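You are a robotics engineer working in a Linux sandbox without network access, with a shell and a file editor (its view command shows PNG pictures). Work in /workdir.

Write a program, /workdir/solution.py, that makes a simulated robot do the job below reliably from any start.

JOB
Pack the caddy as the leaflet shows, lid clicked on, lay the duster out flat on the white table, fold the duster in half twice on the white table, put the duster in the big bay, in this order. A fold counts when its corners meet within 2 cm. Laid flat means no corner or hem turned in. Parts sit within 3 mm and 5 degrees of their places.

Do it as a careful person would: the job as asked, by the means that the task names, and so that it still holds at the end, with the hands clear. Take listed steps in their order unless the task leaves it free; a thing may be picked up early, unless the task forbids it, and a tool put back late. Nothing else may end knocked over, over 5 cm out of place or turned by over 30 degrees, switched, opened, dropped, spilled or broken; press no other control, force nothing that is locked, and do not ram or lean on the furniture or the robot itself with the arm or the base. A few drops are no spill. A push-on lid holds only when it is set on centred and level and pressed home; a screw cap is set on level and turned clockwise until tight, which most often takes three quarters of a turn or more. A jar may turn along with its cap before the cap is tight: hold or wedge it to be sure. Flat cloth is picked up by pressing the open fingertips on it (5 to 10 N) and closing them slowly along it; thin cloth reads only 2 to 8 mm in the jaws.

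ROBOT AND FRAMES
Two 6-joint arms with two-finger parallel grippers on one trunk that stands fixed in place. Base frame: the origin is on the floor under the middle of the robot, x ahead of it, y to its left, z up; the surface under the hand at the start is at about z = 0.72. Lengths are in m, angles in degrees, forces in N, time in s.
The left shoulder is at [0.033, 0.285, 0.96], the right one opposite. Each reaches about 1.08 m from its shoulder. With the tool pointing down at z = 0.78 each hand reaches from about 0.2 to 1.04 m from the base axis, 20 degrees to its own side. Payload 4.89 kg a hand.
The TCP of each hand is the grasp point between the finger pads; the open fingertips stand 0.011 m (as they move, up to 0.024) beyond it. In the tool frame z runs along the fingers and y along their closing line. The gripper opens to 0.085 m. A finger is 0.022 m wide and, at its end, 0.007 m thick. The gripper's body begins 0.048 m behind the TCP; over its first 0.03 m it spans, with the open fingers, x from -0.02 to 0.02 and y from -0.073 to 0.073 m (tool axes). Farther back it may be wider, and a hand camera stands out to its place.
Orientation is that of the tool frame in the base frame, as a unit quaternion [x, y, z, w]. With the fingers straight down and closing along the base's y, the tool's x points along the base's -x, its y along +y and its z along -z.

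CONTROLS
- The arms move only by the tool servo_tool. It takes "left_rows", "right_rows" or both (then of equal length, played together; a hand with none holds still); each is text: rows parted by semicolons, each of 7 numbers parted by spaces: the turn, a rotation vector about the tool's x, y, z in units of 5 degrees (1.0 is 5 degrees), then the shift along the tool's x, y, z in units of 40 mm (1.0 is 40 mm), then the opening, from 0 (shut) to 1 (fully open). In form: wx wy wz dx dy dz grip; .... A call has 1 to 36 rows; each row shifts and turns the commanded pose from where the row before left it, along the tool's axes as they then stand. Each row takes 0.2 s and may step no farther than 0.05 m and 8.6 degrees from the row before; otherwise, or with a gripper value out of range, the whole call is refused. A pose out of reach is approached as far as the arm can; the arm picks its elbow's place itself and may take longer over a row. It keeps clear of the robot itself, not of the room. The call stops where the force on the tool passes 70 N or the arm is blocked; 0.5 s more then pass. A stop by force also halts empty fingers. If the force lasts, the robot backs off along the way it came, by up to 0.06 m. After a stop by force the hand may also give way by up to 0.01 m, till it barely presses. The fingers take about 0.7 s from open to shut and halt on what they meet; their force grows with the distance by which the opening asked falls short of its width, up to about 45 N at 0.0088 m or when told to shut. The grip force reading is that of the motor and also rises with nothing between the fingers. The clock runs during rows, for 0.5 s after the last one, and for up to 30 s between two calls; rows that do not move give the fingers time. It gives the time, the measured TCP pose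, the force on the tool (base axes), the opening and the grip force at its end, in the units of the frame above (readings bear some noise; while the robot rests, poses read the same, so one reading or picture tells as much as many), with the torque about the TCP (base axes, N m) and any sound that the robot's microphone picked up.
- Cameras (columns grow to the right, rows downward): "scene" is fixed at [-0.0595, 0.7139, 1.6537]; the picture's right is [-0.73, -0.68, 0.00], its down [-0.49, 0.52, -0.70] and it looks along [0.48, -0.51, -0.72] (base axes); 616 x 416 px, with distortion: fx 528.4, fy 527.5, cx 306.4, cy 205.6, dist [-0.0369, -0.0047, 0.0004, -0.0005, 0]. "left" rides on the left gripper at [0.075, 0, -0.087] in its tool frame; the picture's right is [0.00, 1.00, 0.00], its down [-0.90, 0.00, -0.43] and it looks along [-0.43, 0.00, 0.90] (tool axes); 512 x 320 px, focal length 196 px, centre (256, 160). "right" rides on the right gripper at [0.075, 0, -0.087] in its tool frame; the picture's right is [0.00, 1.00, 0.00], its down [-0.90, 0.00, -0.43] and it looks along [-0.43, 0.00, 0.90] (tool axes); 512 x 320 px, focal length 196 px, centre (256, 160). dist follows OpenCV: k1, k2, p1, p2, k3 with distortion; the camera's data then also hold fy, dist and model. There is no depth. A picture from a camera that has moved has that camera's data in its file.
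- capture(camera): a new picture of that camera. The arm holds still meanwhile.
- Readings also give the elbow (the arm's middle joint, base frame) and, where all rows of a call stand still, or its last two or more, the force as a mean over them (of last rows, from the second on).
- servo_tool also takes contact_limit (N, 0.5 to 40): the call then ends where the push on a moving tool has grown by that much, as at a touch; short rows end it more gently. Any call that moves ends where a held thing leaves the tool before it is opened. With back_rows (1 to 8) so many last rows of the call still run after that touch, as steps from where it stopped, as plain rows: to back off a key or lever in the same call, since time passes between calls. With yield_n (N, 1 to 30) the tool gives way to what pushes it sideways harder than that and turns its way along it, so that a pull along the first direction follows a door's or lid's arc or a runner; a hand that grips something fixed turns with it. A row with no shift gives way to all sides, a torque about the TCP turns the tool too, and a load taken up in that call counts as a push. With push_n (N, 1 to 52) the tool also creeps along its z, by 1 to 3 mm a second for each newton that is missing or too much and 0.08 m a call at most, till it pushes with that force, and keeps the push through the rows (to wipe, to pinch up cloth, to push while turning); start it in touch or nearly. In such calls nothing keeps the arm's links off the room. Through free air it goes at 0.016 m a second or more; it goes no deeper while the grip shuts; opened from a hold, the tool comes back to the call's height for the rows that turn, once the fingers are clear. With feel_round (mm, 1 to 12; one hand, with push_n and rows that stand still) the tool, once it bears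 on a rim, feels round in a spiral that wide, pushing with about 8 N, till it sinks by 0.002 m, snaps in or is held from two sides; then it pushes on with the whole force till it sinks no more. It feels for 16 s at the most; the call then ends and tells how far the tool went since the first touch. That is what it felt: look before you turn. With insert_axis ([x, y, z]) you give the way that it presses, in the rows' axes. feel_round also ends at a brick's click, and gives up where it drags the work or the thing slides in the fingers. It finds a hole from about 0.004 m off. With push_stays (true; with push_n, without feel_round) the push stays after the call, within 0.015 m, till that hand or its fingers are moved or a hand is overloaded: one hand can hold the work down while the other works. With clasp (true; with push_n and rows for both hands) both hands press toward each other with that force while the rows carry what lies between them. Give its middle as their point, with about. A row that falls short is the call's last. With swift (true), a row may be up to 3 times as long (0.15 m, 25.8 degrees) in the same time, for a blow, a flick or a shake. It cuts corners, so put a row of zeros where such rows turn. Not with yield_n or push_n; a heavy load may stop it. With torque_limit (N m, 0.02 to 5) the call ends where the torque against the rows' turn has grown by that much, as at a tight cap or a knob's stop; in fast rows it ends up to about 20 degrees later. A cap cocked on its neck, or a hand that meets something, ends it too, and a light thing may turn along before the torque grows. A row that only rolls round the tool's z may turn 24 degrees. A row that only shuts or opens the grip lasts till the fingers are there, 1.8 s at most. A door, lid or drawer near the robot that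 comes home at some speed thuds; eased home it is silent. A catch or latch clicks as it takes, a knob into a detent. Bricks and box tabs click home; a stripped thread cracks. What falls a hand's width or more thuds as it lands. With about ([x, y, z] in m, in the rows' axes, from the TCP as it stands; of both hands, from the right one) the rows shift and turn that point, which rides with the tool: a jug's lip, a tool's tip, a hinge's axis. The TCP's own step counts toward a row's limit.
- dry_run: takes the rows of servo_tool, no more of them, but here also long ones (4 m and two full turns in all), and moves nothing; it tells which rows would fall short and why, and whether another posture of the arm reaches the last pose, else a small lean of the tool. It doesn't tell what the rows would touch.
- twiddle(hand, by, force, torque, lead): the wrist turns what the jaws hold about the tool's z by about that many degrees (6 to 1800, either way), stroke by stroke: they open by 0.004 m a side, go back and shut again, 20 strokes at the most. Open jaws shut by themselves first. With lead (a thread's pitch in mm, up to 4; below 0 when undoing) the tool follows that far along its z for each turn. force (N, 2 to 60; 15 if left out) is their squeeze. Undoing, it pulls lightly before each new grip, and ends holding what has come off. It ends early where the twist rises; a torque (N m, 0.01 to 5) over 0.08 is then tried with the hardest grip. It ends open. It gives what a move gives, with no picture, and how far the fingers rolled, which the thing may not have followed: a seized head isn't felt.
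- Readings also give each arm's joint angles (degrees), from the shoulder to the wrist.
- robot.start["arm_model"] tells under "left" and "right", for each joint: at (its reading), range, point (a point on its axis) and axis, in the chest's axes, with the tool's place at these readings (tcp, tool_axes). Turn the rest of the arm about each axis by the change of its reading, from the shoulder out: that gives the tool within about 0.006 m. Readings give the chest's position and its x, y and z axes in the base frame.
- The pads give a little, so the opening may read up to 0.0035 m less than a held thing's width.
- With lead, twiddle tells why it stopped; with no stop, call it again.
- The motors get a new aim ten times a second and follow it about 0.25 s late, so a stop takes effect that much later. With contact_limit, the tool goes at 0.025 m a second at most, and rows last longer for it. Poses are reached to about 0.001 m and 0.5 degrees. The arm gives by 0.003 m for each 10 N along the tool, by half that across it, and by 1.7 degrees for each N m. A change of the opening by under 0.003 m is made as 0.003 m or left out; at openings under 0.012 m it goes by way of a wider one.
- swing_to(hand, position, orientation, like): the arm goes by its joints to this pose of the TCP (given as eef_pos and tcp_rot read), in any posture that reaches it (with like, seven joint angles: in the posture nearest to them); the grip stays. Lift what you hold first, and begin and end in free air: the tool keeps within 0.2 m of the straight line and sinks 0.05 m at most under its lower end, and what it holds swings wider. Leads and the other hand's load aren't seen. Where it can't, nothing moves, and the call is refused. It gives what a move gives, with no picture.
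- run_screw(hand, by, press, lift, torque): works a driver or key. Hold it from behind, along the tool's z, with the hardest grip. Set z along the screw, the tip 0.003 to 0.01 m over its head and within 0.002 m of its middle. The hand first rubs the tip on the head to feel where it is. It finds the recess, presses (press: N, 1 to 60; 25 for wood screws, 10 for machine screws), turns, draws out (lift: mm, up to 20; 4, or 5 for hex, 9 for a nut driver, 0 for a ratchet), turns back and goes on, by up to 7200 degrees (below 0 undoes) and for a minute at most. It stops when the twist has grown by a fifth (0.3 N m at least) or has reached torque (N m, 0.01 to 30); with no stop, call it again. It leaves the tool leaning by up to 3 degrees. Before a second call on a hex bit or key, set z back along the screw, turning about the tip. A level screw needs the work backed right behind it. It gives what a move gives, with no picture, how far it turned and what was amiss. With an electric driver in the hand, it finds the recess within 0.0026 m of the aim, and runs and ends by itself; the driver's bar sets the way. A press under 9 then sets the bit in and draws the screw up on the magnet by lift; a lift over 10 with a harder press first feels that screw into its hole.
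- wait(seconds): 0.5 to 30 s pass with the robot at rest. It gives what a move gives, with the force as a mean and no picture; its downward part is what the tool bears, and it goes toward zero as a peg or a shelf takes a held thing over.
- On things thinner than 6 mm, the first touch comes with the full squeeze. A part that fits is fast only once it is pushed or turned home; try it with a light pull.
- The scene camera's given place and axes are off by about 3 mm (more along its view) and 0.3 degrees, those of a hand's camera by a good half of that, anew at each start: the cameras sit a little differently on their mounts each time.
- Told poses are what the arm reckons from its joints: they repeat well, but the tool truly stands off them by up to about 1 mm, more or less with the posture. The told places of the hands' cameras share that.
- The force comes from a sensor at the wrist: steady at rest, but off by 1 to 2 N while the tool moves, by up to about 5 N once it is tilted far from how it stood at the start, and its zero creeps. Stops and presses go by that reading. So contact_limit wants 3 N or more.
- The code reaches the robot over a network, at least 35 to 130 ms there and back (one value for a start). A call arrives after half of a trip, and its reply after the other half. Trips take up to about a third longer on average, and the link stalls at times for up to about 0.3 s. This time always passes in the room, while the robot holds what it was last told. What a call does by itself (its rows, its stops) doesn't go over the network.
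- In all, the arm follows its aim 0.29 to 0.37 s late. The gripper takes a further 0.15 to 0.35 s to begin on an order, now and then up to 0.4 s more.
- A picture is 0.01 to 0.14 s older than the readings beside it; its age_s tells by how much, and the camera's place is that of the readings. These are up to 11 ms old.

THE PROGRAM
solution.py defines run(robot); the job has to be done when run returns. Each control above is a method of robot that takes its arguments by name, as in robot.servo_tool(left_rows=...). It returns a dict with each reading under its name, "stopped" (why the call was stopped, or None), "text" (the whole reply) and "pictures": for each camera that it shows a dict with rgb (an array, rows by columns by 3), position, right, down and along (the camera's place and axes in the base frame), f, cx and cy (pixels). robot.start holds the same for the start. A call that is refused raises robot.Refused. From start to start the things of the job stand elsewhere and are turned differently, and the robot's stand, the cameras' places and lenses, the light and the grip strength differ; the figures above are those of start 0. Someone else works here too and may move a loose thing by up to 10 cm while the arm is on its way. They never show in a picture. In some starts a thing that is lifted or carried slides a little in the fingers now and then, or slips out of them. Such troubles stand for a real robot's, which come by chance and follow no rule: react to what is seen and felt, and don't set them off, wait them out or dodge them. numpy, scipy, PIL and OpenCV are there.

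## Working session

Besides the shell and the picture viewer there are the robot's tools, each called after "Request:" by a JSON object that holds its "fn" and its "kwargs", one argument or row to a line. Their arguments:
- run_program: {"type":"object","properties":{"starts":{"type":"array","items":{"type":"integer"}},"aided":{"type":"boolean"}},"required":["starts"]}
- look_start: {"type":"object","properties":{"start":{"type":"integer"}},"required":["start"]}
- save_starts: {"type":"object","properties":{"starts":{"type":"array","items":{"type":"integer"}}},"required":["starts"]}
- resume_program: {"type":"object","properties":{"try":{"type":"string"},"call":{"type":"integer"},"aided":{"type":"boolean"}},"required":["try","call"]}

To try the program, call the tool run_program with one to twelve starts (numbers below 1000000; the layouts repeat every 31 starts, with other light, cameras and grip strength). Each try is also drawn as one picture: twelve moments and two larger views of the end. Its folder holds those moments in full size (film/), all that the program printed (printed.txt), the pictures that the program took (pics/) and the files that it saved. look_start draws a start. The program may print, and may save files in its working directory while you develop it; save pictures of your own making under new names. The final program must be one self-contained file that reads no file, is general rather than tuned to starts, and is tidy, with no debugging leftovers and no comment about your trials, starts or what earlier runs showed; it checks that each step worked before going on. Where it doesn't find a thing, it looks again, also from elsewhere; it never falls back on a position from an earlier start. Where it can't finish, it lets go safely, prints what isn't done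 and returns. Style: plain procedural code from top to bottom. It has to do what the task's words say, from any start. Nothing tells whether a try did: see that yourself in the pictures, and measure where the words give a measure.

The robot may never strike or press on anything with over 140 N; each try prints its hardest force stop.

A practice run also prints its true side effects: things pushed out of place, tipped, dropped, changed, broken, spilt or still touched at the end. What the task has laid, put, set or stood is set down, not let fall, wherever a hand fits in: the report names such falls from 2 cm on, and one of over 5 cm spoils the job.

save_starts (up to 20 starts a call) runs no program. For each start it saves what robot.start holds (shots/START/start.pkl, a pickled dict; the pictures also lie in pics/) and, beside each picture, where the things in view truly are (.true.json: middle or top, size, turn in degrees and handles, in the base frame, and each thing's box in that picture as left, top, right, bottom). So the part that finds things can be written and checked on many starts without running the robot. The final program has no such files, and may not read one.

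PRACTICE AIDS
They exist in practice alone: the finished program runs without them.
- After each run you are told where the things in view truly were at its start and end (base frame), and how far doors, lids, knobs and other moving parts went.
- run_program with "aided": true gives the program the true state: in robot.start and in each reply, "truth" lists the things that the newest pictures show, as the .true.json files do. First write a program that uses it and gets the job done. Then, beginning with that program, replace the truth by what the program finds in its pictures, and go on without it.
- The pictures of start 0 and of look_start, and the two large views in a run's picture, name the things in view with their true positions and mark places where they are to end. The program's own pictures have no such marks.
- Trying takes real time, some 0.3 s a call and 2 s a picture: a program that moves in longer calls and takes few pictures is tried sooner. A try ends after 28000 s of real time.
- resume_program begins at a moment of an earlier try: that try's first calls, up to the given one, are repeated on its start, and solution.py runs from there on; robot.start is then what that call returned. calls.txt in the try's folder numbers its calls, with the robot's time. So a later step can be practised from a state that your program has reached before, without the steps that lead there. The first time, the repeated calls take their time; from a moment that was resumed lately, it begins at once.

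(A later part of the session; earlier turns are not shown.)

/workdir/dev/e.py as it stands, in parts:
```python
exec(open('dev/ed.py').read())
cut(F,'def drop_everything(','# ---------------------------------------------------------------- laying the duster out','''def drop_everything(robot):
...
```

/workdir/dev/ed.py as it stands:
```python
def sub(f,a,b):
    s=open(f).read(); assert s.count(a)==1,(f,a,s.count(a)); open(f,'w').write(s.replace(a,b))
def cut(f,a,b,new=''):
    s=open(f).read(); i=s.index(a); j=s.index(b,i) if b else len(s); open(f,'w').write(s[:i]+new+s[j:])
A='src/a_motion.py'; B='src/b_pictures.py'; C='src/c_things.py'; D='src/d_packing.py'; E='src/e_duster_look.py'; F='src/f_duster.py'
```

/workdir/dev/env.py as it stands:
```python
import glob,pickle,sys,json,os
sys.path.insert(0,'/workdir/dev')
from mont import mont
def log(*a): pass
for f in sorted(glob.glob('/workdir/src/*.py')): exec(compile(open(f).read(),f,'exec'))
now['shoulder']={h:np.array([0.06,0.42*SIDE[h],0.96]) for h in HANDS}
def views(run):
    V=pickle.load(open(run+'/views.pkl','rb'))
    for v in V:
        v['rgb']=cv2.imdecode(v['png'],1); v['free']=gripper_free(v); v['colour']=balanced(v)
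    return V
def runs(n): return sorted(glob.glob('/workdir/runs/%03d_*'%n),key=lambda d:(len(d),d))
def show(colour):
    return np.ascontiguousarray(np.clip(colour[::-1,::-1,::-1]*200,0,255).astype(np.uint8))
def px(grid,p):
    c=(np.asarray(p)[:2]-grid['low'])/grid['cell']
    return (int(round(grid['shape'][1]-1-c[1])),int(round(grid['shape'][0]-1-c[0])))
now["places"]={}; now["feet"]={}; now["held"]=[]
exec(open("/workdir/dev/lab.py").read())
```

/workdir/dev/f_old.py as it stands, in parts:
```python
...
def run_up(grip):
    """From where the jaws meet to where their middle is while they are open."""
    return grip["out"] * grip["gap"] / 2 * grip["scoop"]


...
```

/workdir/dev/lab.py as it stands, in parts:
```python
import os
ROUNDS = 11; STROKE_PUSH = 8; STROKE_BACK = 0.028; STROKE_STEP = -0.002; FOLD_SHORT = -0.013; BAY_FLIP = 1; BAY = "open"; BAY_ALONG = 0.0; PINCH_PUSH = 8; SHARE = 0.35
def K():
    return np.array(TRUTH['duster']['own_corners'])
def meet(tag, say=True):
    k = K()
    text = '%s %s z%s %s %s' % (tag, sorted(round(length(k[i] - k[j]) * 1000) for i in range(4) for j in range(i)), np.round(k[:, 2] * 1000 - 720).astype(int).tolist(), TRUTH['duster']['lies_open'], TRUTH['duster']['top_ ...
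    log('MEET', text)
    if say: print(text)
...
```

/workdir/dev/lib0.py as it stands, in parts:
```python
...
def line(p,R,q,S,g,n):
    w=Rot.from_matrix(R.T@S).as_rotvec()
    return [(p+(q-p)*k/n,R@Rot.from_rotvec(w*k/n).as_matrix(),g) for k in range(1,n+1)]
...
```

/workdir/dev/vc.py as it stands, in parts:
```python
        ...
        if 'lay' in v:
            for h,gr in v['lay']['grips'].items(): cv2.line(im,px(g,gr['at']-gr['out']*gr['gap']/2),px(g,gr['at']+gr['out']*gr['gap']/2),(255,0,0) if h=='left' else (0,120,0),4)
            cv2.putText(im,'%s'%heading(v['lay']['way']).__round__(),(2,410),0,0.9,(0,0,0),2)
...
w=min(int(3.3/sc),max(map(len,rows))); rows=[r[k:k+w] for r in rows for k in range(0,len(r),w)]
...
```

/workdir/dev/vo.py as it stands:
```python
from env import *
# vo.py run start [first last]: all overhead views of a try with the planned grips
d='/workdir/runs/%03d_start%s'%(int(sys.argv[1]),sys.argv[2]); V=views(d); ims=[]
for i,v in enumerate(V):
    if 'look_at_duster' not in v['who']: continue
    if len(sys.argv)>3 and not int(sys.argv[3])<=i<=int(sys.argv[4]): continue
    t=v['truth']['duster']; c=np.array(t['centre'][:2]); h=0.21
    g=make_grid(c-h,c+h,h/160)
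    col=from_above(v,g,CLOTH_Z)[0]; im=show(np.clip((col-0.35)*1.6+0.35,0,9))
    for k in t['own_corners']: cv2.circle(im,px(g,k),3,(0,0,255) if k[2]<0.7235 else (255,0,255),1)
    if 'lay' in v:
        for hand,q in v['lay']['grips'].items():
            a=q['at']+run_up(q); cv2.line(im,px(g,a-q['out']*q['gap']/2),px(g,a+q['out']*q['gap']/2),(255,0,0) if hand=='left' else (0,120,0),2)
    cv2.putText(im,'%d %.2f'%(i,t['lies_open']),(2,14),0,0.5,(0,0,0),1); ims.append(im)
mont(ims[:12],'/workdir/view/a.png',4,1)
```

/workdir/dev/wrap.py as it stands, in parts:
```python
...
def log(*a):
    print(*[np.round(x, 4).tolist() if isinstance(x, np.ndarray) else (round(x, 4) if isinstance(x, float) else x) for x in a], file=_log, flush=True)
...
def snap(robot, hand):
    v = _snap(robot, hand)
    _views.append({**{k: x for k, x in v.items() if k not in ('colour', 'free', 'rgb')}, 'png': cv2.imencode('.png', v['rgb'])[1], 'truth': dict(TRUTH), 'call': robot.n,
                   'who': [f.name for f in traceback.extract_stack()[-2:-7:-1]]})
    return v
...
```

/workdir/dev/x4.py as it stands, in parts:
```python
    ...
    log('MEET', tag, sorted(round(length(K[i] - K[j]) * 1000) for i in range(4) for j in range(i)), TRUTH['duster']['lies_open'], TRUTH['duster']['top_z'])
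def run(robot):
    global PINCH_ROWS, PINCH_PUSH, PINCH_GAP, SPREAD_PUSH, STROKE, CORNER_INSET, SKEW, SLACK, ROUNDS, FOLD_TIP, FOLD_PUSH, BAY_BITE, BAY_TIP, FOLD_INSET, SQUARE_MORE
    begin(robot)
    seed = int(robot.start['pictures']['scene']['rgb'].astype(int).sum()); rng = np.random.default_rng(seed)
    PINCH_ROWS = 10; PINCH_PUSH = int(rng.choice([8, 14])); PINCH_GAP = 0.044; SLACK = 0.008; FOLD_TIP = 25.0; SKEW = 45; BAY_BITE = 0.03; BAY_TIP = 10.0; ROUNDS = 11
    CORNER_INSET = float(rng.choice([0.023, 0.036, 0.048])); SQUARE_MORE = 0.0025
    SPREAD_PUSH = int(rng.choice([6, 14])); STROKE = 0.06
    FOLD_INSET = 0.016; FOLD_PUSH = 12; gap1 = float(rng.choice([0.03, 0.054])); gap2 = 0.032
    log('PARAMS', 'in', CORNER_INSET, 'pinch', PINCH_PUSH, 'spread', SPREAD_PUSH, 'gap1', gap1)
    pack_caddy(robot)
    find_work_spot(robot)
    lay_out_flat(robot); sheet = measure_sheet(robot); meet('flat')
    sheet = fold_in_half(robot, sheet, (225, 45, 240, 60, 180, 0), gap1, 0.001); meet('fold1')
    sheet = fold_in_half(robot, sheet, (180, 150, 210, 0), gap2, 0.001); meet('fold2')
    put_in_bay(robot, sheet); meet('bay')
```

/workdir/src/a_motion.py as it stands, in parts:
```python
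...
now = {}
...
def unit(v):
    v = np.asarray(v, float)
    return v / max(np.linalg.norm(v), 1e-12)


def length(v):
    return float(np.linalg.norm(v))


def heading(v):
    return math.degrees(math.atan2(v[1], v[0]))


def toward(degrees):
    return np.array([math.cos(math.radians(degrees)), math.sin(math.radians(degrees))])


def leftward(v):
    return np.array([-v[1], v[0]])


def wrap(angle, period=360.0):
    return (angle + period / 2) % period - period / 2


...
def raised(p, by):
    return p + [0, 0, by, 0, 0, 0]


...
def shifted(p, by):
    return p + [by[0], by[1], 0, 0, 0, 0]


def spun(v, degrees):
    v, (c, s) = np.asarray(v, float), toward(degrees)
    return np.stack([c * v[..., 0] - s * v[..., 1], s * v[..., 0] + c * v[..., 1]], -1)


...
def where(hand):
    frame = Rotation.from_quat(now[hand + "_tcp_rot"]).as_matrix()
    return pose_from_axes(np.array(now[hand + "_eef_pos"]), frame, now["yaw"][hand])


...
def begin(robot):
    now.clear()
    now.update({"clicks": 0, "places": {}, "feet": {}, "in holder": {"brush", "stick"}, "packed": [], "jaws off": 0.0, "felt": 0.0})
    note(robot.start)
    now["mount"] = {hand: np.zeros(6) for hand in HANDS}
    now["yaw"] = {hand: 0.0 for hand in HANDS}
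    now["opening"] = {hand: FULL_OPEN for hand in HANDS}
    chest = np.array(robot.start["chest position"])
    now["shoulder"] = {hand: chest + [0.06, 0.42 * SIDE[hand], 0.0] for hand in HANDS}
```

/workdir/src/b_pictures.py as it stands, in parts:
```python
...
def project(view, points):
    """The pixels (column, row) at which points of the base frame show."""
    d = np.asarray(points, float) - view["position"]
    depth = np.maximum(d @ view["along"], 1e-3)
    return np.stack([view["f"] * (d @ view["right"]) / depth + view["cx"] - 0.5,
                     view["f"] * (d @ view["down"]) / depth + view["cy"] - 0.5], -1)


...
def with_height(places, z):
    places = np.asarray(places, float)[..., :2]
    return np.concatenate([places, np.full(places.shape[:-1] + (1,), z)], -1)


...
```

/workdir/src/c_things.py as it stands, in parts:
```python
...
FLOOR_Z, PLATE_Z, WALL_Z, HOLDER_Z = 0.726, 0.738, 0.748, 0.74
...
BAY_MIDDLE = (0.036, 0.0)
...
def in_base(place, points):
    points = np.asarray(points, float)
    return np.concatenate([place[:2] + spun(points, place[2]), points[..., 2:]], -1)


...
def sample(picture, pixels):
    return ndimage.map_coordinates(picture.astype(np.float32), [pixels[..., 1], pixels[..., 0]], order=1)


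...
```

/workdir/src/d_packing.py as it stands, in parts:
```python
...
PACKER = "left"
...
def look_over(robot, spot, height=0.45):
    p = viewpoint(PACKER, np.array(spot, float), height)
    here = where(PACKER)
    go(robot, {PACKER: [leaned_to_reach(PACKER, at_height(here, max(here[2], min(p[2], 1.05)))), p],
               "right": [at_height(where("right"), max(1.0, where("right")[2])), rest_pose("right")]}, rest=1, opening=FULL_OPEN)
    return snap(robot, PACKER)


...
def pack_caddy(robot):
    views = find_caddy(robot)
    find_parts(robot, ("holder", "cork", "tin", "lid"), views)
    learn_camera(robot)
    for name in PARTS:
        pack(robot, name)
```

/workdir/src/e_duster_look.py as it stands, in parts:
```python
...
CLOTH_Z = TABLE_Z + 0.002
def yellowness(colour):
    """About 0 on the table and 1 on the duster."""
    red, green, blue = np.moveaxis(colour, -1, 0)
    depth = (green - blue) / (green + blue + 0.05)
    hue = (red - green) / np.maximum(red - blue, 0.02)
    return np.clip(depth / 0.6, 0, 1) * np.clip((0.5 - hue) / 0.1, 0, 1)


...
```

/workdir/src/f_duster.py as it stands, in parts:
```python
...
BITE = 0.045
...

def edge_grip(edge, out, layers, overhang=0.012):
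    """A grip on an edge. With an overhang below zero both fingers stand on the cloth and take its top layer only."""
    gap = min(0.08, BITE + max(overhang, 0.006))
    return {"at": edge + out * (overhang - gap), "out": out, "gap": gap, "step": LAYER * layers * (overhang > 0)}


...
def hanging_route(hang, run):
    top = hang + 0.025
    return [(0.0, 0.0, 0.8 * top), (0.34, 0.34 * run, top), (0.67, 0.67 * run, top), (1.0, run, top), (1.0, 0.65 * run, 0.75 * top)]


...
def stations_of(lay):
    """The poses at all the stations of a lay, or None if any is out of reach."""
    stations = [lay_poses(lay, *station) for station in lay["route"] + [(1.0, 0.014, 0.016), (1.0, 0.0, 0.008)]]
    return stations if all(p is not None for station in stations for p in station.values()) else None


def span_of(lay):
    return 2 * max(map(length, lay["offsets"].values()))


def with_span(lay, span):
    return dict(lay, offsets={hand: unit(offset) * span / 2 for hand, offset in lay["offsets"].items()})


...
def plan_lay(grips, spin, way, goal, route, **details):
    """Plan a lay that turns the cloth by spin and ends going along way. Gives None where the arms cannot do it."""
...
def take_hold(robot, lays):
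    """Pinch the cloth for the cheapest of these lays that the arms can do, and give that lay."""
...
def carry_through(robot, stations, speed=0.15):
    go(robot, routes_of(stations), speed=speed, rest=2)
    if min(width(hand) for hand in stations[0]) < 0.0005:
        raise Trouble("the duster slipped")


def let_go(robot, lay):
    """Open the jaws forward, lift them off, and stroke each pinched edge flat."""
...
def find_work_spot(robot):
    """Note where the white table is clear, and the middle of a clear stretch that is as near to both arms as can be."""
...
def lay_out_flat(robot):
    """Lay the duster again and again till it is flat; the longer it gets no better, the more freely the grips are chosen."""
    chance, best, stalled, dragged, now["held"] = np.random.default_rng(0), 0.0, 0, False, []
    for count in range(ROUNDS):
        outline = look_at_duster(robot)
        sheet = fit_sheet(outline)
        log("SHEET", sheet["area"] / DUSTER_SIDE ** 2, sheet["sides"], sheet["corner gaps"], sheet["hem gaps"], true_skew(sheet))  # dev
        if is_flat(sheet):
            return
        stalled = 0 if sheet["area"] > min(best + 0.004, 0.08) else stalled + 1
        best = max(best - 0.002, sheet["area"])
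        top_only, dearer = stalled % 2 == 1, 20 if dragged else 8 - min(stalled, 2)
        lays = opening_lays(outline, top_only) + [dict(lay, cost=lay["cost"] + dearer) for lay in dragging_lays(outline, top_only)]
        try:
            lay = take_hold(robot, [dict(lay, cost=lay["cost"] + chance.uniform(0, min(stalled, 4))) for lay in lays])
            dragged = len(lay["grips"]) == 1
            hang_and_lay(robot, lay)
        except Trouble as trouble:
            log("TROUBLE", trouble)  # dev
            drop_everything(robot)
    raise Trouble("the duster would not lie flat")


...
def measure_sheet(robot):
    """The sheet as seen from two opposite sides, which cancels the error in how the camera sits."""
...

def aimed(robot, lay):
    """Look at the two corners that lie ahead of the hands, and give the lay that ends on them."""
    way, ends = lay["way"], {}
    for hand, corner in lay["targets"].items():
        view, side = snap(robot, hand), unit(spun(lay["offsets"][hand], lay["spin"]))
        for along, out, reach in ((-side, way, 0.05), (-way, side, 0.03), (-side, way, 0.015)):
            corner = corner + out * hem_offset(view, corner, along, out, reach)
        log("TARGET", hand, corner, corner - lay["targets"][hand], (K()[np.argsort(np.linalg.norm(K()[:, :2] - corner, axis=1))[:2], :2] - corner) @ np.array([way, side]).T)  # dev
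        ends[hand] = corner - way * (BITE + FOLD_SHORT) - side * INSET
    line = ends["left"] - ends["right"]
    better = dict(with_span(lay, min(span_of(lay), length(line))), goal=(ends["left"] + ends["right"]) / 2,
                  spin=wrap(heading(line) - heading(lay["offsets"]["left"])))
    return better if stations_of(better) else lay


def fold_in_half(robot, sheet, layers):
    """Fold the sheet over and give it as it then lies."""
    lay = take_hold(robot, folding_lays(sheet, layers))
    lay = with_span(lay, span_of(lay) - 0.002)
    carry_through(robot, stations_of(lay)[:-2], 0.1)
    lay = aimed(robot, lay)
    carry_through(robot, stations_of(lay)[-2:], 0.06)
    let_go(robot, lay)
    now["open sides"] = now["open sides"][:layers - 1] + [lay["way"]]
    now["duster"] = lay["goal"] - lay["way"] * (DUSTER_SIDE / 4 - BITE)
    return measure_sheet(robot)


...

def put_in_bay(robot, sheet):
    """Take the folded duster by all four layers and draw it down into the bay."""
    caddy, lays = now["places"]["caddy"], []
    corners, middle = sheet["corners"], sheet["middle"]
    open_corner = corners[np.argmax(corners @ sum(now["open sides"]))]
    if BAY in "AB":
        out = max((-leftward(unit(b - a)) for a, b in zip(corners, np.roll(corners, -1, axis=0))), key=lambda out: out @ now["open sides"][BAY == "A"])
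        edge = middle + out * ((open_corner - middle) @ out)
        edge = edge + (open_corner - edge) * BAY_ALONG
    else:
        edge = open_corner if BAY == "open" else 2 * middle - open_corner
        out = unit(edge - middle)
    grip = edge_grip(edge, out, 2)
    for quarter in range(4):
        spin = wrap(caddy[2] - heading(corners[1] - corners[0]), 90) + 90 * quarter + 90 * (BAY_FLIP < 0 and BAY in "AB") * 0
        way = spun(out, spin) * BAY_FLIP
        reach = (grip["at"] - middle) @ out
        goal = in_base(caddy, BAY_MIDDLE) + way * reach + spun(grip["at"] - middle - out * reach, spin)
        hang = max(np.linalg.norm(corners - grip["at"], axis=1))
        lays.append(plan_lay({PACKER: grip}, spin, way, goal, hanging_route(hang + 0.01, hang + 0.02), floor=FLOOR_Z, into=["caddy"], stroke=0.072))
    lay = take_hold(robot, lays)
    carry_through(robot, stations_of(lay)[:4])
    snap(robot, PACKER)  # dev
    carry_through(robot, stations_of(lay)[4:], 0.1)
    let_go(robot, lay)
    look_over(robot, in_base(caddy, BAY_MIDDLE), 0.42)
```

```bash
cd /workdir; python3 - <<'E'
exec(open('dev/ed.py').read())
sub(F,'''def edge_grip(edge, out, layers, overhang=0.012):''','''def edge_grip(edge, out, layers, overhang=0.012, bite=BITE):''')
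sub(F,'gap = min(0.08, BITE + max(overhang, 0.006))','gap = min(0.08, bite + max(overhang, 0.006))')
cut(F,'def put_in_bay(',None,'''def left_behind(robot, hand, grip):
    """How much of the table under a pinch still shows cloth once the pinch has been peeled back."""
    view = snap(robot, hand)
    along, aside = np.meshgrid(np.linspace(-0.008, 0.008, 9), np.linspace(-0.012, 0.012, 9))
    patch = grip["at"] + along[..., None] * grip["out"] + aside[..., None] * leftward(grip["out"])
    share = float(np.mean(sample(yellowness(view["colour"]), project(view, with_height(patch, CLOTH_Z))) > 0.4))
    log("BEHIND", hand, share, K()[:, 2])  # dev
    return share


def put_in_bay(robot, sheet):
    """Take the folded duster by its four corners and draw it down into the bay."""
    caddy, corners, lays = now["places"]["caddy"], sheet["corners"], []
    tip = corners[np.argmax(corners @ sum(now["open sides"]))]
    grip = edge_grip(tip, unit(tip - sheet["middle"]), 2, bite=BAY_BITE)
    reach = length(grip["at"] - sheet["middle"])
    for way in (toward(caddy[2] + angle) for angle in (45, 135, 225, 315)):
        lays.append(plan_lay({PACKER: grip}, heading(way) - heading(grip["out"]), way, in_base(caddy, BAY_MIDDLE) + way * reach,
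                             hanging_route(reach + 0.13, reach + 0.15), floor=FLOOR_Z, into=["caddy"], stroke=0.078))
    lay = take_hold(robot, lays)
    carry_through(robot, [{PACKER: raised(shifted(where(PACKER), -grip["out"] * 0.03), 0.04)}], 0.1)
    left_behind(robot, PACKER, grip)
    carry_through(robot, stations_of(lay)[:4])
    snap(robot, PACKER)  # dev
    carry_through(robot, stations_of(lay)[4:], 0.1)
    let_go(robot, lay)
    look_over(robot, in_base(caddy, BAY_MIDDLE), 0.42)
''')
sub(F,'''    carry_through(robot, stations_of(lay)[:-2], 0.1)
    lay = aimed(robot, lay)
''','''    carry_through(robot, stations_of(lay)[:1], 0.1)
    for hand, grip in lay["grips"].items(): left_behind(robot, hand, grip)  # dev
    carry_through(robot, stations_of(lay)[1:-2], 0.1)
    lay = aimed(robot, lay, layers)
''')
sub(F,'def aimed(robot, lay):','def aimed(robot, lay, layers):')
sub(F,'''    better = dict(with_span(lay, min(span_of(lay), length(line))), goal=(ends["left"] + ends["right"]) / 2,
                  spin=wrap(heading(line) - heading(lay["offsets"]["left"])))
''','''    better = dict(with_span(lay, min(span_of(lay), length(line))), goal=(ends["left"] + ends["right"]) / 2,
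                  spin=wrap(heading(line) - heading(lay["offsets"]["left"])))
    if layers > 1:
        hand = next(iter(ends))
        offset = spun(better["offsets"][hand], better["spin"])
        better["goal"] = ends[hand] - offset + unit(offset) * FOLD_OUT
''')
sub(F,'''    now["open sides"] = now["open sides"][:layers - 1] + [lay["way"]]
''','''    now["open sides"] = now["open sides"][:layers - 1] + [lay["way"]]
    log_fold(lay, layers)  # dev
''')
sub(F,'stalled % 2 == 1, 20 if','(stalled + TOP_FIRST) % 2 == 1, 20 if')
sub('dev/lab.py','BAY_FLIP = 1; BAY = "open"; BAY_ALONG = 0.0; PINCH_PUSH = 8;','BAY_BITE = 0.055; FOLD_OUT = 0.005; TOP_FIRST = 0; PINCH_PUSH = 12;')
open('dev/lab.py','a').write('''def log_fold(lay, layers):
    k = K(); out = []
    for hand, t in list(lay['targets'].items())[:3 - layers]:
        q = k[np.argsort(np.linalg.norm(k[:, :2] - t, axis=1))[:2 * layers]]; q = q[np.argsort(q[:, 2])]
        side = unit(spun(lay['offsets'][hand], lay['spin'])); d = q[layers:] - q[:layers].mean(0)
        out += [[round(1000 * x) for x in (e[:2] @ lay['way'], e[:2] @ side, e[2])] for e in d]
    log('FOLDERR', layers, out)
''')
sub('src/a_motion.py','''"jaws off": 0.0, "felt": 0.0})''','''"jaws off": 0.0, "felt": 0.0,
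                "open sides": []})''')
open('dev/x4.py','w').write('''def run(robot):
    global ROUNDS, TOP_FIRST
    begin(robot)
    seed = int(robot.start['pictures']['scene']['rgb'].astype(int).sum()); rng = np.random.default_rng(seed)
    ROUNDS = 9; TOP_FIRST = int(rng.integers(2))
    log('PARAMS', 'top', TOP_FIRST)
    pack_caddy(robot)
    find_work_spot(robot)
    try: lay_out_flat(robot)
    except Trouble as t: log('TROUBLE', t)
    sheet = measure_sheet(robot); meet('flat', False)
    if sheet['area'] < 0.09: return
    sheet = fold_in_half(robot, sheet, 1); meet('fold1', False)
    sheet = fold_in_half(robot, sheet, 2); meet('fold2', False)
    put_in_bay(robot, sheet); meet('bay')
''')
s=open('dev/sm').read()
s=s.replace("ar=float(w[2])","ar=float(w[1])").replace("'%s:%d'%(w[1][0],ar*100)","'%d'%(ar*100)")
s=s.replace("o.append('!'+' '.join(w[2:5]))","o.append('!'+' '.join(w[2:5]))\n    elif w[0]=='FOLDERR': o.append(''.join(w[2:]))\n    elif w[0]=='BEHIND': o.append('b%.1f'%float(w[2]))\n    elif w[0]=='LAY' and not fold: o.append('>' if l.count('[')>3 else '.')")
open('dev/sm','w').write(s)
s=open('dev/vo.py').read()
s=s.replace("a=q['at']+run_up(q); cv2.line(im,px(g,a-q['out']*q['gap']/2),px(g,a+q['out']*q['gap']/2),","a=q['at']; cv2.line(im,px(g,a),px(g,a+q['out']*q['gap']),")
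open('dev/vo.py','w').write(s)
s=open('dev/vc.py').read()
s=s.replace("px(g,gr['at']-gr['out']*gr['gap']/2),px(g,gr['at']+gr['out']*gr['gap']/2)","px(g,gr['at']),px(g,gr['at']+gr['out']*gr['gap'])")
open('dev/vc.py','w').write(s)
E
python3 dev/build.py dev/lab.py dev/x4.py
```

```text
(no output)
```

Request:
{"fn": "run_program", "kwargs": {
  "starts": [192,193,196,199,202,205,210,213],
  "aided": true
}}

```text
start 192: the program ran to its end; ended at 756 s after 392 calls; force stops 0; side effects: none; picture: runs/047_start192/film.png
truly, at the start (base frame, m): little wax tin middle [0.734, 0.093, 0.736], turned 93.0 degrees; cork block middle [0.645, 0.155, 0.735], turned -141.0 degrees; dark filler stick middle [0.879, 0.121, 0.755], turned -80.0 degrees; wax brush middle [0.83, 0.113, 0.767], turned -80.0 degrees; red wax lid middle [0.918, 0.012, 0.725], turned 180.0 degrees; duster middle [0.748, -0.14, 0.746], its own corners [[0.793, -0.145, 0.721], [0.767, -0.239, 0.721], [0.771, -0.121, 0.777], [0.688, -0.072, 0.721]], 18% lying open; white table top [0.817, 0.04, 0.72], turned -90.0 degrees; big bay top [0.744, 0.31, 0.725], turned -90.0 degrees; polishing caddy middle [0.708, 0.31, 0.734], turned -90.0 degrees
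truly, at the end (base frame, m): little wax tin middle [0.598, 0.381, 0.742], turned 68.0 degrees; cork block middle [0.597, 0.317, 0.741], turned -90.0 degrees; dark filler stick middle [0.595, 0.268, 0.756], turned 179.0 degrees; wax brush middle [0.595, 0.227, 0.768], turned -102.0 degrees; red wax lid middle [0.598, 0.381, 0.758], turned 178.0 degrees; duster middle [0.704, -0.124, 0.724], its own corners [[0.646, 0.039, 0.721], [0.847, 0.042, 0.723], [0.85, -0.294, 0.721], [0.649, -0.277, 0.722]], 76% lying open; white table top [0.817, 0.04, 0.72], turned -90.0 degrees; big bay top [0.747, 0.308, 0.725], turned -91.0 degrees; brush holder middle [0.854, 0.117, 0.73], turned -80.0 degrees

start 193: the program ran to its end; ended at 767 s after 423 calls; force stops 0; side effects: none; picture: runs/047_start193/film.png
truly, at the start (base frame, m): little wax tin middle [0.734, 0.097, 0.736], turned 61.0 degrees; cork block middle [0.642, 0.094, 0.735], turned 65.0 degrees; dark filler stick middle [0.901, 0.135, 0.755], turned -94.0 degrees; wax brush middle [0.851, 0.138, 0.767], turned -94.0 degrees; red wax lid middle [0.865, 0.046, 0.725], turned -33.0 degrees; duster middle [0.757, -0.152, 0.744], its own corners [[0.805, -0.179, 0.721], [0.717, -0.244, 0.721], [0.774, -0.134, 0.776], [0.766, -0.041, 0.721]], 19% lying open; white table top [0.867, 0.04, 0.72], turned -90.0 degrees; big bay top [0.794, 0.31, 0.725], turned -90.0 degrees; polishing caddy middle [0.758, 0.31, 0.734], turned -90.0 degrees; brush holder middle [0.876, 0.136, 0.73], turned -94.0 degrees
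truly, at the end (base frame, m): little wax tin middle [0.645, 0.379, 0.742], turned 56.0 degrees; cork block middle [0.644, 0.316, 0.741], turned 90.0 degrees; dark filler stick middle [0.644, 0.267, 0.756], turned 180.0 degrees; wax brush middle [0.645, 0.226, 0.768], turned -114.0 degrees; red wax lid middle [0.645, 0.379, 0.758], turned -53.0 degrees; duster middle [0.812, -0.081, 0.723], its own corners [[0.701, 0.099, 0.721], [0.939, 0.047, 0.723], [0.86, -0.253, 0.723], [0.659, -0.22, 0.721]], 81% lying open; white table top [0.867, 0.04, 0.72], turned -90.0 degrees; big bay top [0.795, 0.309, 0.725], turned -90.0 degrees; brush holder middle [0.876, 0.136, 0.73], turned -94.0 degrees

start 196: the program ran to its end; ended at 945 s after 518 calls; force stops 0; side effects: none; picture: runs/047_start196/film.png
truly, at the start (base frame, m): little wax tin middle [0.538, 0.064, 0.736], turned -59.0 degrees; cork block middle [0.798, -0.035, 0.735], turned 148.0 degrees; dark filler stick middle [0.744, 0.09, 0.755], turned -89.0 degrees; wax brush middle [0.694, 0.089, 0.767], turned -89.0 degrees; red wax lid middle [0.415, 0.019, 0.725], turned -107.0 degrees; duster middle [0.569, -0.205, 0.748], its own corners [[0.621, -0.214, 0.724], [0.573, -0.305, 0.721], [0.566, -0.164, 0.794], [0.607, -0.137, 0.721]], 18% lying open; white table top [0.667, -0.01, 0.72], turned -90.0 degrees; big bay top [0.594, 0.26, 0.725], turned -90.0 degrees; caddy leaflet middle [0.875, 0.353, 0.853], turned -90.0 degrees; polishing caddy middle [0.558, 0.26, 0.734], turned -90.0 degrees; brush holder middle [0.719, 0.09, 0.73], turned -89.0 degrees
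truly, at the end (base frame, m): little wax tin middle [0.447, 0.329, 0.742], turned -79.0 degrees; cork block middle [0.446, 0.265, 0.741], turned 91.0 degrees; dark filler stick middle [0.447, 0.217, 0.756], turned -180.0 degrees; wax brush middle [0.446, 0.175, 0.768], turned -110.0 degrees; red wax lid middle [0.447, 0.329, 0.758], turned -128.0 degrees; duster middle [0.584, 0.123, 0.735], its own corners [[0.66, 0.322, 0.734], [0.519, 0.095, 0.734], [0.683, 0.014, 0.721], [0.658, 0.097, 0.727]], 33% lying open; white table top [0.667, -0.01, 0.72], turned -90.0 degrees; big bay top [0.597, 0.26, 0.725], turned -90.0 degrees; polishing caddy middle [0.561, 0.259, 0.734], turned -90.0 degrees; caddy leaflet middle [0.875, 0.353, 0.853], turned -90.0 degrees; brush holder middle [0.719, 0.09, 0.73], turned -89.0 degrees; corner cap middle [0.438, -0.825, 0.739], turned -90.0 degrees; upright divider middle [0.603, -0.825, 0.768], turned -90.0 degrees; corner cap middle [0.438, -0.867, 0.739], turned -90.0 degrees
bay [87, 139, 183, 225, 267, 309] z[14, 14, 1, 7] 0.33 0.778

start 199: the program ran to its end; ended at 742 s after 404 calls; force stops 2, the hardest at 70 N; side effects: none; picture: runs/047_start199/film.png
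truly, at the start (base frame, m): little wax tin middle [0.407, -0.057, 0.736], turned 60.0 degrees; cork block middle [0.551, 0.048, 0.735], turned 82.0 degrees; dark filler stick middle [0.673, 0.045, 0.755], turned -82.0 degrees; wax brush middle [0.623, 0.037, 0.767], turned -82.0 degrees; red wax lid middle [0.59, -0.051, 0.725], turned 153.0 degrees; duster middle [0.461, -0.231, 0.744], its own corners [[0.506, -0.261, 0.721], [0.442, -0.334, 0.721], [0.481, -0.208, 0.774], [0.446, -0.104, 0.721]], 24% lying open; white table top [0.617, -0.06, 0.72], turned -90.0 degrees; big bay top [0.544, 0.21, 0.725], turned -90.0 degrees; polishing caddy middle [0.508, 0.21, 0.734], turned -90.0 degrees; caddy leaflet middle [0.804, 0.307, 0.853], turned -91.0 degrees; brush holder middle [0.648, 0.041, 0.73], turned -82.0 degrees
truly, at the end (base frame, m): little wax tin middle [0.394, 0.276, 0.742], turned 29.0 degrees; cork block middle [0.392, 0.214, 0.741], turned 91.0 degrees; dark filler stick middle [0.392, 0.165, 0.756], turned -180.0 degrees; wax brush middle [0.394, 0.124, 0.768], turned -101.0 degrees; red wax lid middle [0.394, 0.276, 0.758], turned 132.0 degrees; duster middle [0.546, -0.2, 0.723], its own corners [[0.451, -0.042, 0.721], [0.59, -0.038, 0.722], [0.589, -0.356, 0.722], [0.442, -0.368, 0.721]], 71% lying open; white table top [0.617, -0.06, 0.72], turned -90.0 degrees; big bay top [0.544, 0.208, 0.725], turned -90.0 degrees; polishing caddy middle [0.508, 0.208, 0.734], turned -90.0 degrees; brush holder middle [0.66, 0.048, 0.73], turned -77.0 degrees

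start 202: the program ran to its end; ended at 693 s after 387 calls; force stops 0; side effects: none; picture: runs/047_start202/film.png
truly, at the start (base frame, m): little wax tin middle [0.578, 0.037, 0.736], turned -177.0 degrees; cork block middle [0.708, 0.02, 0.735], turned -122.0 degrees; dark filler stick middle [0.86, 0.042, 0.755], turned -70.0 degrees; wax brush middle [0.813, 0.025, 0.767], turned -70.0 degrees; red wax lid middle [0.661, 0.105, 0.725], turned -94.0 degrees; duster middle [0.719, -0.206, 0.743], its own corners [[0.763, -0.252, 0.721], [0.694, -0.304, 0.721], [0.762, -0.173, 0.776], [0.746, -0.117, 0.721]], 18% lying open; white table top [0.817, -0.01, 0.72], turned -90.0 degrees; big bay top [0.744, 0.26, 0.725], turned -90.0 degrees; polishing caddy middle [0.708, 0.26, 0.734], turned -90.0 degrees; caddy leaflet middle [1.015, 0.345, 0.853], turned -88.0 degrees; brush holder middle [0.837, 0.033, 0.73], turned -70.0 degrees
truly, at the end (base frame, m): little wax tin middle [0.593, 0.328, 0.742], turned 163.0 degrees; cork block middle [0.593, 0.265, 0.741], turned -90.0 degrees; dark filler stick middle [0.592, 0.216, 0.756], turned 180.0 degrees; wax brush middle [0.593, 0.176, 0.768], turned -92.0 degrees; red wax lid middle [0.593, 0.328, 0.758], turned -144.0 degrees; duster middle [0.726, 0.232, 0.74], its own corners [[0.811, 0.324, 0.727], [0.786, 0.319, 0.726], [0.616, 0.151, 0.721], [0.835, 0.297, 0.733]], 30% lying open; white table top [0.817, -0.01, 0.72], turned -90.0 degrees; big bay top [0.743, 0.258, 0.725], turned -90.0 degrees; caddy leaflet middle [1.015, 0.345, 0.853], turned -88.0 degrees; polishing caddy middle [0.707, 0.258, 0.734], turned -90.0 degrees; brush holder middle [0.837, 0.034, 0.73],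 turned -71.0 degrees; corner cap middle [0.588, -0.825, 0.739], turned -90.0 degrees
bay [26, 37, 54, 239, 261, 263] z[7, 6, 1, 13] 0.3 0.769

start 205: the program ran to its end; ended at 747 s after 412 calls; force stops 0; side effects: none; picture: runs/047_start205/film.png
truly, at the start (base frame, m): little wax tin middle [0.623, 0.124, 0.736], turned 171.0 degrees; cork block middle [0.896, 0.04, 0.735], turned -17.0 degrees; dark filler stick middle [0.906, 0.144, 0.755], turned -92.0 degrees; wax brush middle [0.856, 0.146, 0.767], turned -92.0 degrees; red wax lid middle [0.731, 0.062, 0.725], turned -29.0 degrees; duster middle [0.85, -0.116, 0.74], its own corners [[0.896, -0.117, 0.726], [0.871, -0.215, 0.721], [0.824, -0.099, 0.746], [0.765, -0.018, 0.721]], 23% lying open; white table top [0.867, 0.04, 0.72], turned -90.0 degrees; big bay top [0.794, 0.31, 0.725], turned -90.0 degrees; polishing caddy middle [0.758, 0.31, 0.734], turned -90.0 degrees; brush holder middle [0.881, 0.145, 0.73], turned -92.0 degrees; caddy leaflet middle [1.033, 0.398, 0.853], turned -91.0 degrees
truly, at the end (base frame, m): little wax tin middle [0.642, 0.379, 0.742], turned 155.0 degrees; cork block middle [0.643, 0.316, 0.741], turned -90.0 degrees; dark filler stick middle [0.643, 0.268, 0.756], turned -180.0 degrees; wax brush middle [0.643, 0.226, 0.768], turned -112.0 degrees; red wax lid middle [0.642, 0.379, 0.758], turned -49.0 degrees; duster middle [0.782, -0.058, 0.722], its own corners [[0.703, 0.016, 0.734], [0.704, 0.023, 0.721], [0.938, 0.025, 0.721], [0.921, 0.002, 0.736]], 44% lying open; white table top [0.867, 0.04, 0.72], turned -90.0 degrees; big bay top [0.794, 0.31, 0.725], turned -90.0 degrees; brush holder middle [0.881, 0.145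, 0.73], turned -92.0 degrees; polishing caddy middle [0.758, 0.31, 0.734], turned -90.0 degrees; caddy leaflet middle [1.033, 0.398, 0.853], turned -91.0 degrees
<run_path>.Trouble: the arm did not get where it was sent

start 210: the program ran to its end; ended at 764 s after 415 calls; force stops 0; side effects: none; picture: runs/047_start210/film.png
truly, at the start (base frame, m): little wax tin middle [0.568, 0.054, 0.736], turned -95.0 degrees; cork block middle [0.707, 0.043, 0.735], turned -112.0 degrees; dark filler stick middle [0.839, -0.007, 0.755], turned -61.0 degrees; wax brush middle [0.795, -0.031, 0.767], turned -61.0 degrees; red wax lid middle [0.578, -0.02, 0.725], turned 2.0 degrees; duster middle [0.71, -0.283, 0.748], its own corners [[0.767, -0.275, 0.724], [0.752, -0.372, 0.721], [0.733, -0.254, 0.776], [0.647, -0.235, 0.725]], 17% lying open; white table top [0.817, -0.06, 0.72], turned -90.0 degrees; big bay top [0.744, 0.21, 0.725], turned -90.0 degrees; polishing caddy middle [0.708, 0.21, 0.734], turned -90.0 degrees; brush holder middle [0.817, -0.019, 0.73], turned -61.0 degrees
truly, at the end (base frame, m): little wax tin middle [0.594, 0.281, 0.742], turned -116.0 degrees; cork block middle [0.594, 0.218, 0.741], turned -90.0 degrees; dark filler stick middle [0.593, 0.167, 0.756], turned 180.0 degrees; wax brush middle [0.593, 0.128, 0.768], turned -81.0 degrees; red wax lid middle [0.594, 0.281, 0.758], turned -22.0 degrees; duster middle [0.679, -0.276, 0.725], its own corners [[0.67, -0.106, 0.721], [0.613, -0.401, 0.721], [0.764, -0.445, 0.721], [0.772, -0.113, 0.721]], 61% lying open; white table top [0.817, -0.06, 0.72], turned -90.0 degrees; big bay top [0.744, 0.21, 0.725], turned -90.0 degrees

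start 213: the program ran to its end; ended at 933 s after 530 calls; force stops 0; side effects: none; picture: runs/047_start213/film.png
truly, at the start (base frame, m): little wax tin middle [0.472, -0.015, 0.736], turned -77.0 degrees; cork block middle [0.702, -0.053, 0.735], turned -55.0 degrees; dark filler stick middle [0.723, 0.054, 0.755], turned -98.0 degrees; wax brush middle [0.674, 0.061, 0.767], turned -98.0 degrees; red wax lid middle [0.561, -0.009, 0.725], turned 15.0 degrees; duster middle [0.644, -0.256, 0.75], its own corners [[0.697, -0.252, 0.724], [0.678, -0.36, 0.721], [0.668, -0.222, 0.774], [0.569, -0.159, 0.721]], 18% lying open; white table top [0.717, -0.06, 0.72], turned -90.0 degrees; big bay top [0.644, 0.21, 0.725], turned -90.0 degrees; caddy leaflet middle [0.891, 0.3, 0.853], turned -95.0 degrees; polishing caddy middle [0.608, 0.21, 0.734], turned -90.0 degrees; brush holder middle [0.699, 0.057, 0.73], turned -98.0 degrees
truly, at the end (base frame, m): little wax tin middle [0.494, 0.28, 0.742], turned -97.0 degrees; cork block middle [0.494, 0.216, 0.741], turned -90.0 degrees; dark filler stick middle [0.494, 0.167, 0.756], turned 180.0 degrees; wax brush middle [0.493, 0.126, 0.768], turned -118.0 degrees; red wax lid middle [0.494, 0.28, 0.758], turned -5.0 degrees; duster middle [0.623, 0.227, 0.734], its own corners [[0.546, 0.308, 0.727], [0.554, 0.298, 0.727], [0.549, 0.286, 0.728], [0.571, 0.326, 0.75]], 27% lying open; white table top [0.717, -0.06, 0.72], turned -90.0 degrees; big bay top [0.645, 0.209, 0.725], turned -90.0 degrees; caddy leaflet middle [0.891, 0.3, 0.853], turned -95.0 degrees; polishing caddy middle [0.609, 0.209, 0.734], turned -90.0 degrees; brush holder middle [0.699, 0.057, 0.73], turned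 -98.0 degrees
bay [13, 13, 22, 38, 40, 51] z[7, 7, 8, 30] 0.27 0.763
```

```bash
cd /workdir; dev/sm 047
```

```text
192 top 1 | 18 . 31 > 64 > 81 > 90(s31 c7 h2) > 86 > 90(s36 c7 h2) > r0.0 !pinch did not 84 > 78 > !duster would not  || flat 0.76
193 top 1 | 18 > 22 . 26 > 51 > 60 > 80 > 84 > 74 > 76 > !duster would not  || flat 0.81
196 top 1 | 17 . 19 > 39 > 65 > 80 > 86 > 83 > 86 > 84 > !duster would not  || flat 0.86 l2.0 r1.7 b0.4 b1.0 [[-8,-35,0],[24,-35,5]]  || fold1 [35, 41] l2.9 r6.7 b0.7 b0.3 [[-45,15,2],[-4,34,15]]  || fold2 64 l8.1 b0.5  || bay 309
199 top 1 | 22 > 22 . 41 > !arm did not 25 > 61 > 86 > 88 > 84 > 74 > !duster would not  || flat 0.71
202 top 0 | 17 > 44 > 74 > 74 > 87 > 99(s9 c9 h6)  || flat 0.97 l2.4 r1.9 b0.0 b0.0 [[-5,-7,13],[-16,-31,1]]  || fold1 [16, 35] l2.9 r2.9 b0.0 b0.0 [[-13,-3,1],[-27,26,2]]  || fold2 38 l2.9 b1.0  || bay 263
205 top 1 | 23 . 38 > l0.0 !pinch did not 36 > 61 > 64 > 88 > 89 > 74 > 74 > !duster would not  || flat 0.85 l4.9 r2.3 b1.0 b1.0
210 top 1 | 15 . 20 > 27 > 40 > 47 > 64 > 77 > 82 > 75 > !duster would not  || flat 0.61
213 top 0 | 16 > 44 > 45 > 53 > 87 > 98(s7 c15 h3) > 87 > 98(s12 c9 h4) > 89 > !duster would not  || flat 0.99 l2.7 r2.1 b0.0 b0.0 [[-20,-31,0],[-3,-8,13]]  || fold1 [16, 37] l3.3 r2.7 b0.0 b0.0 [[-20,-23,0],[-11,6,11]]  || fold2 32 l3.3 b0.0  || bay 51
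```

```bash
cd /workdir/dev; python3 vc.py 47 0.36 202 213 192 199 196
```

```text
(no output)
```

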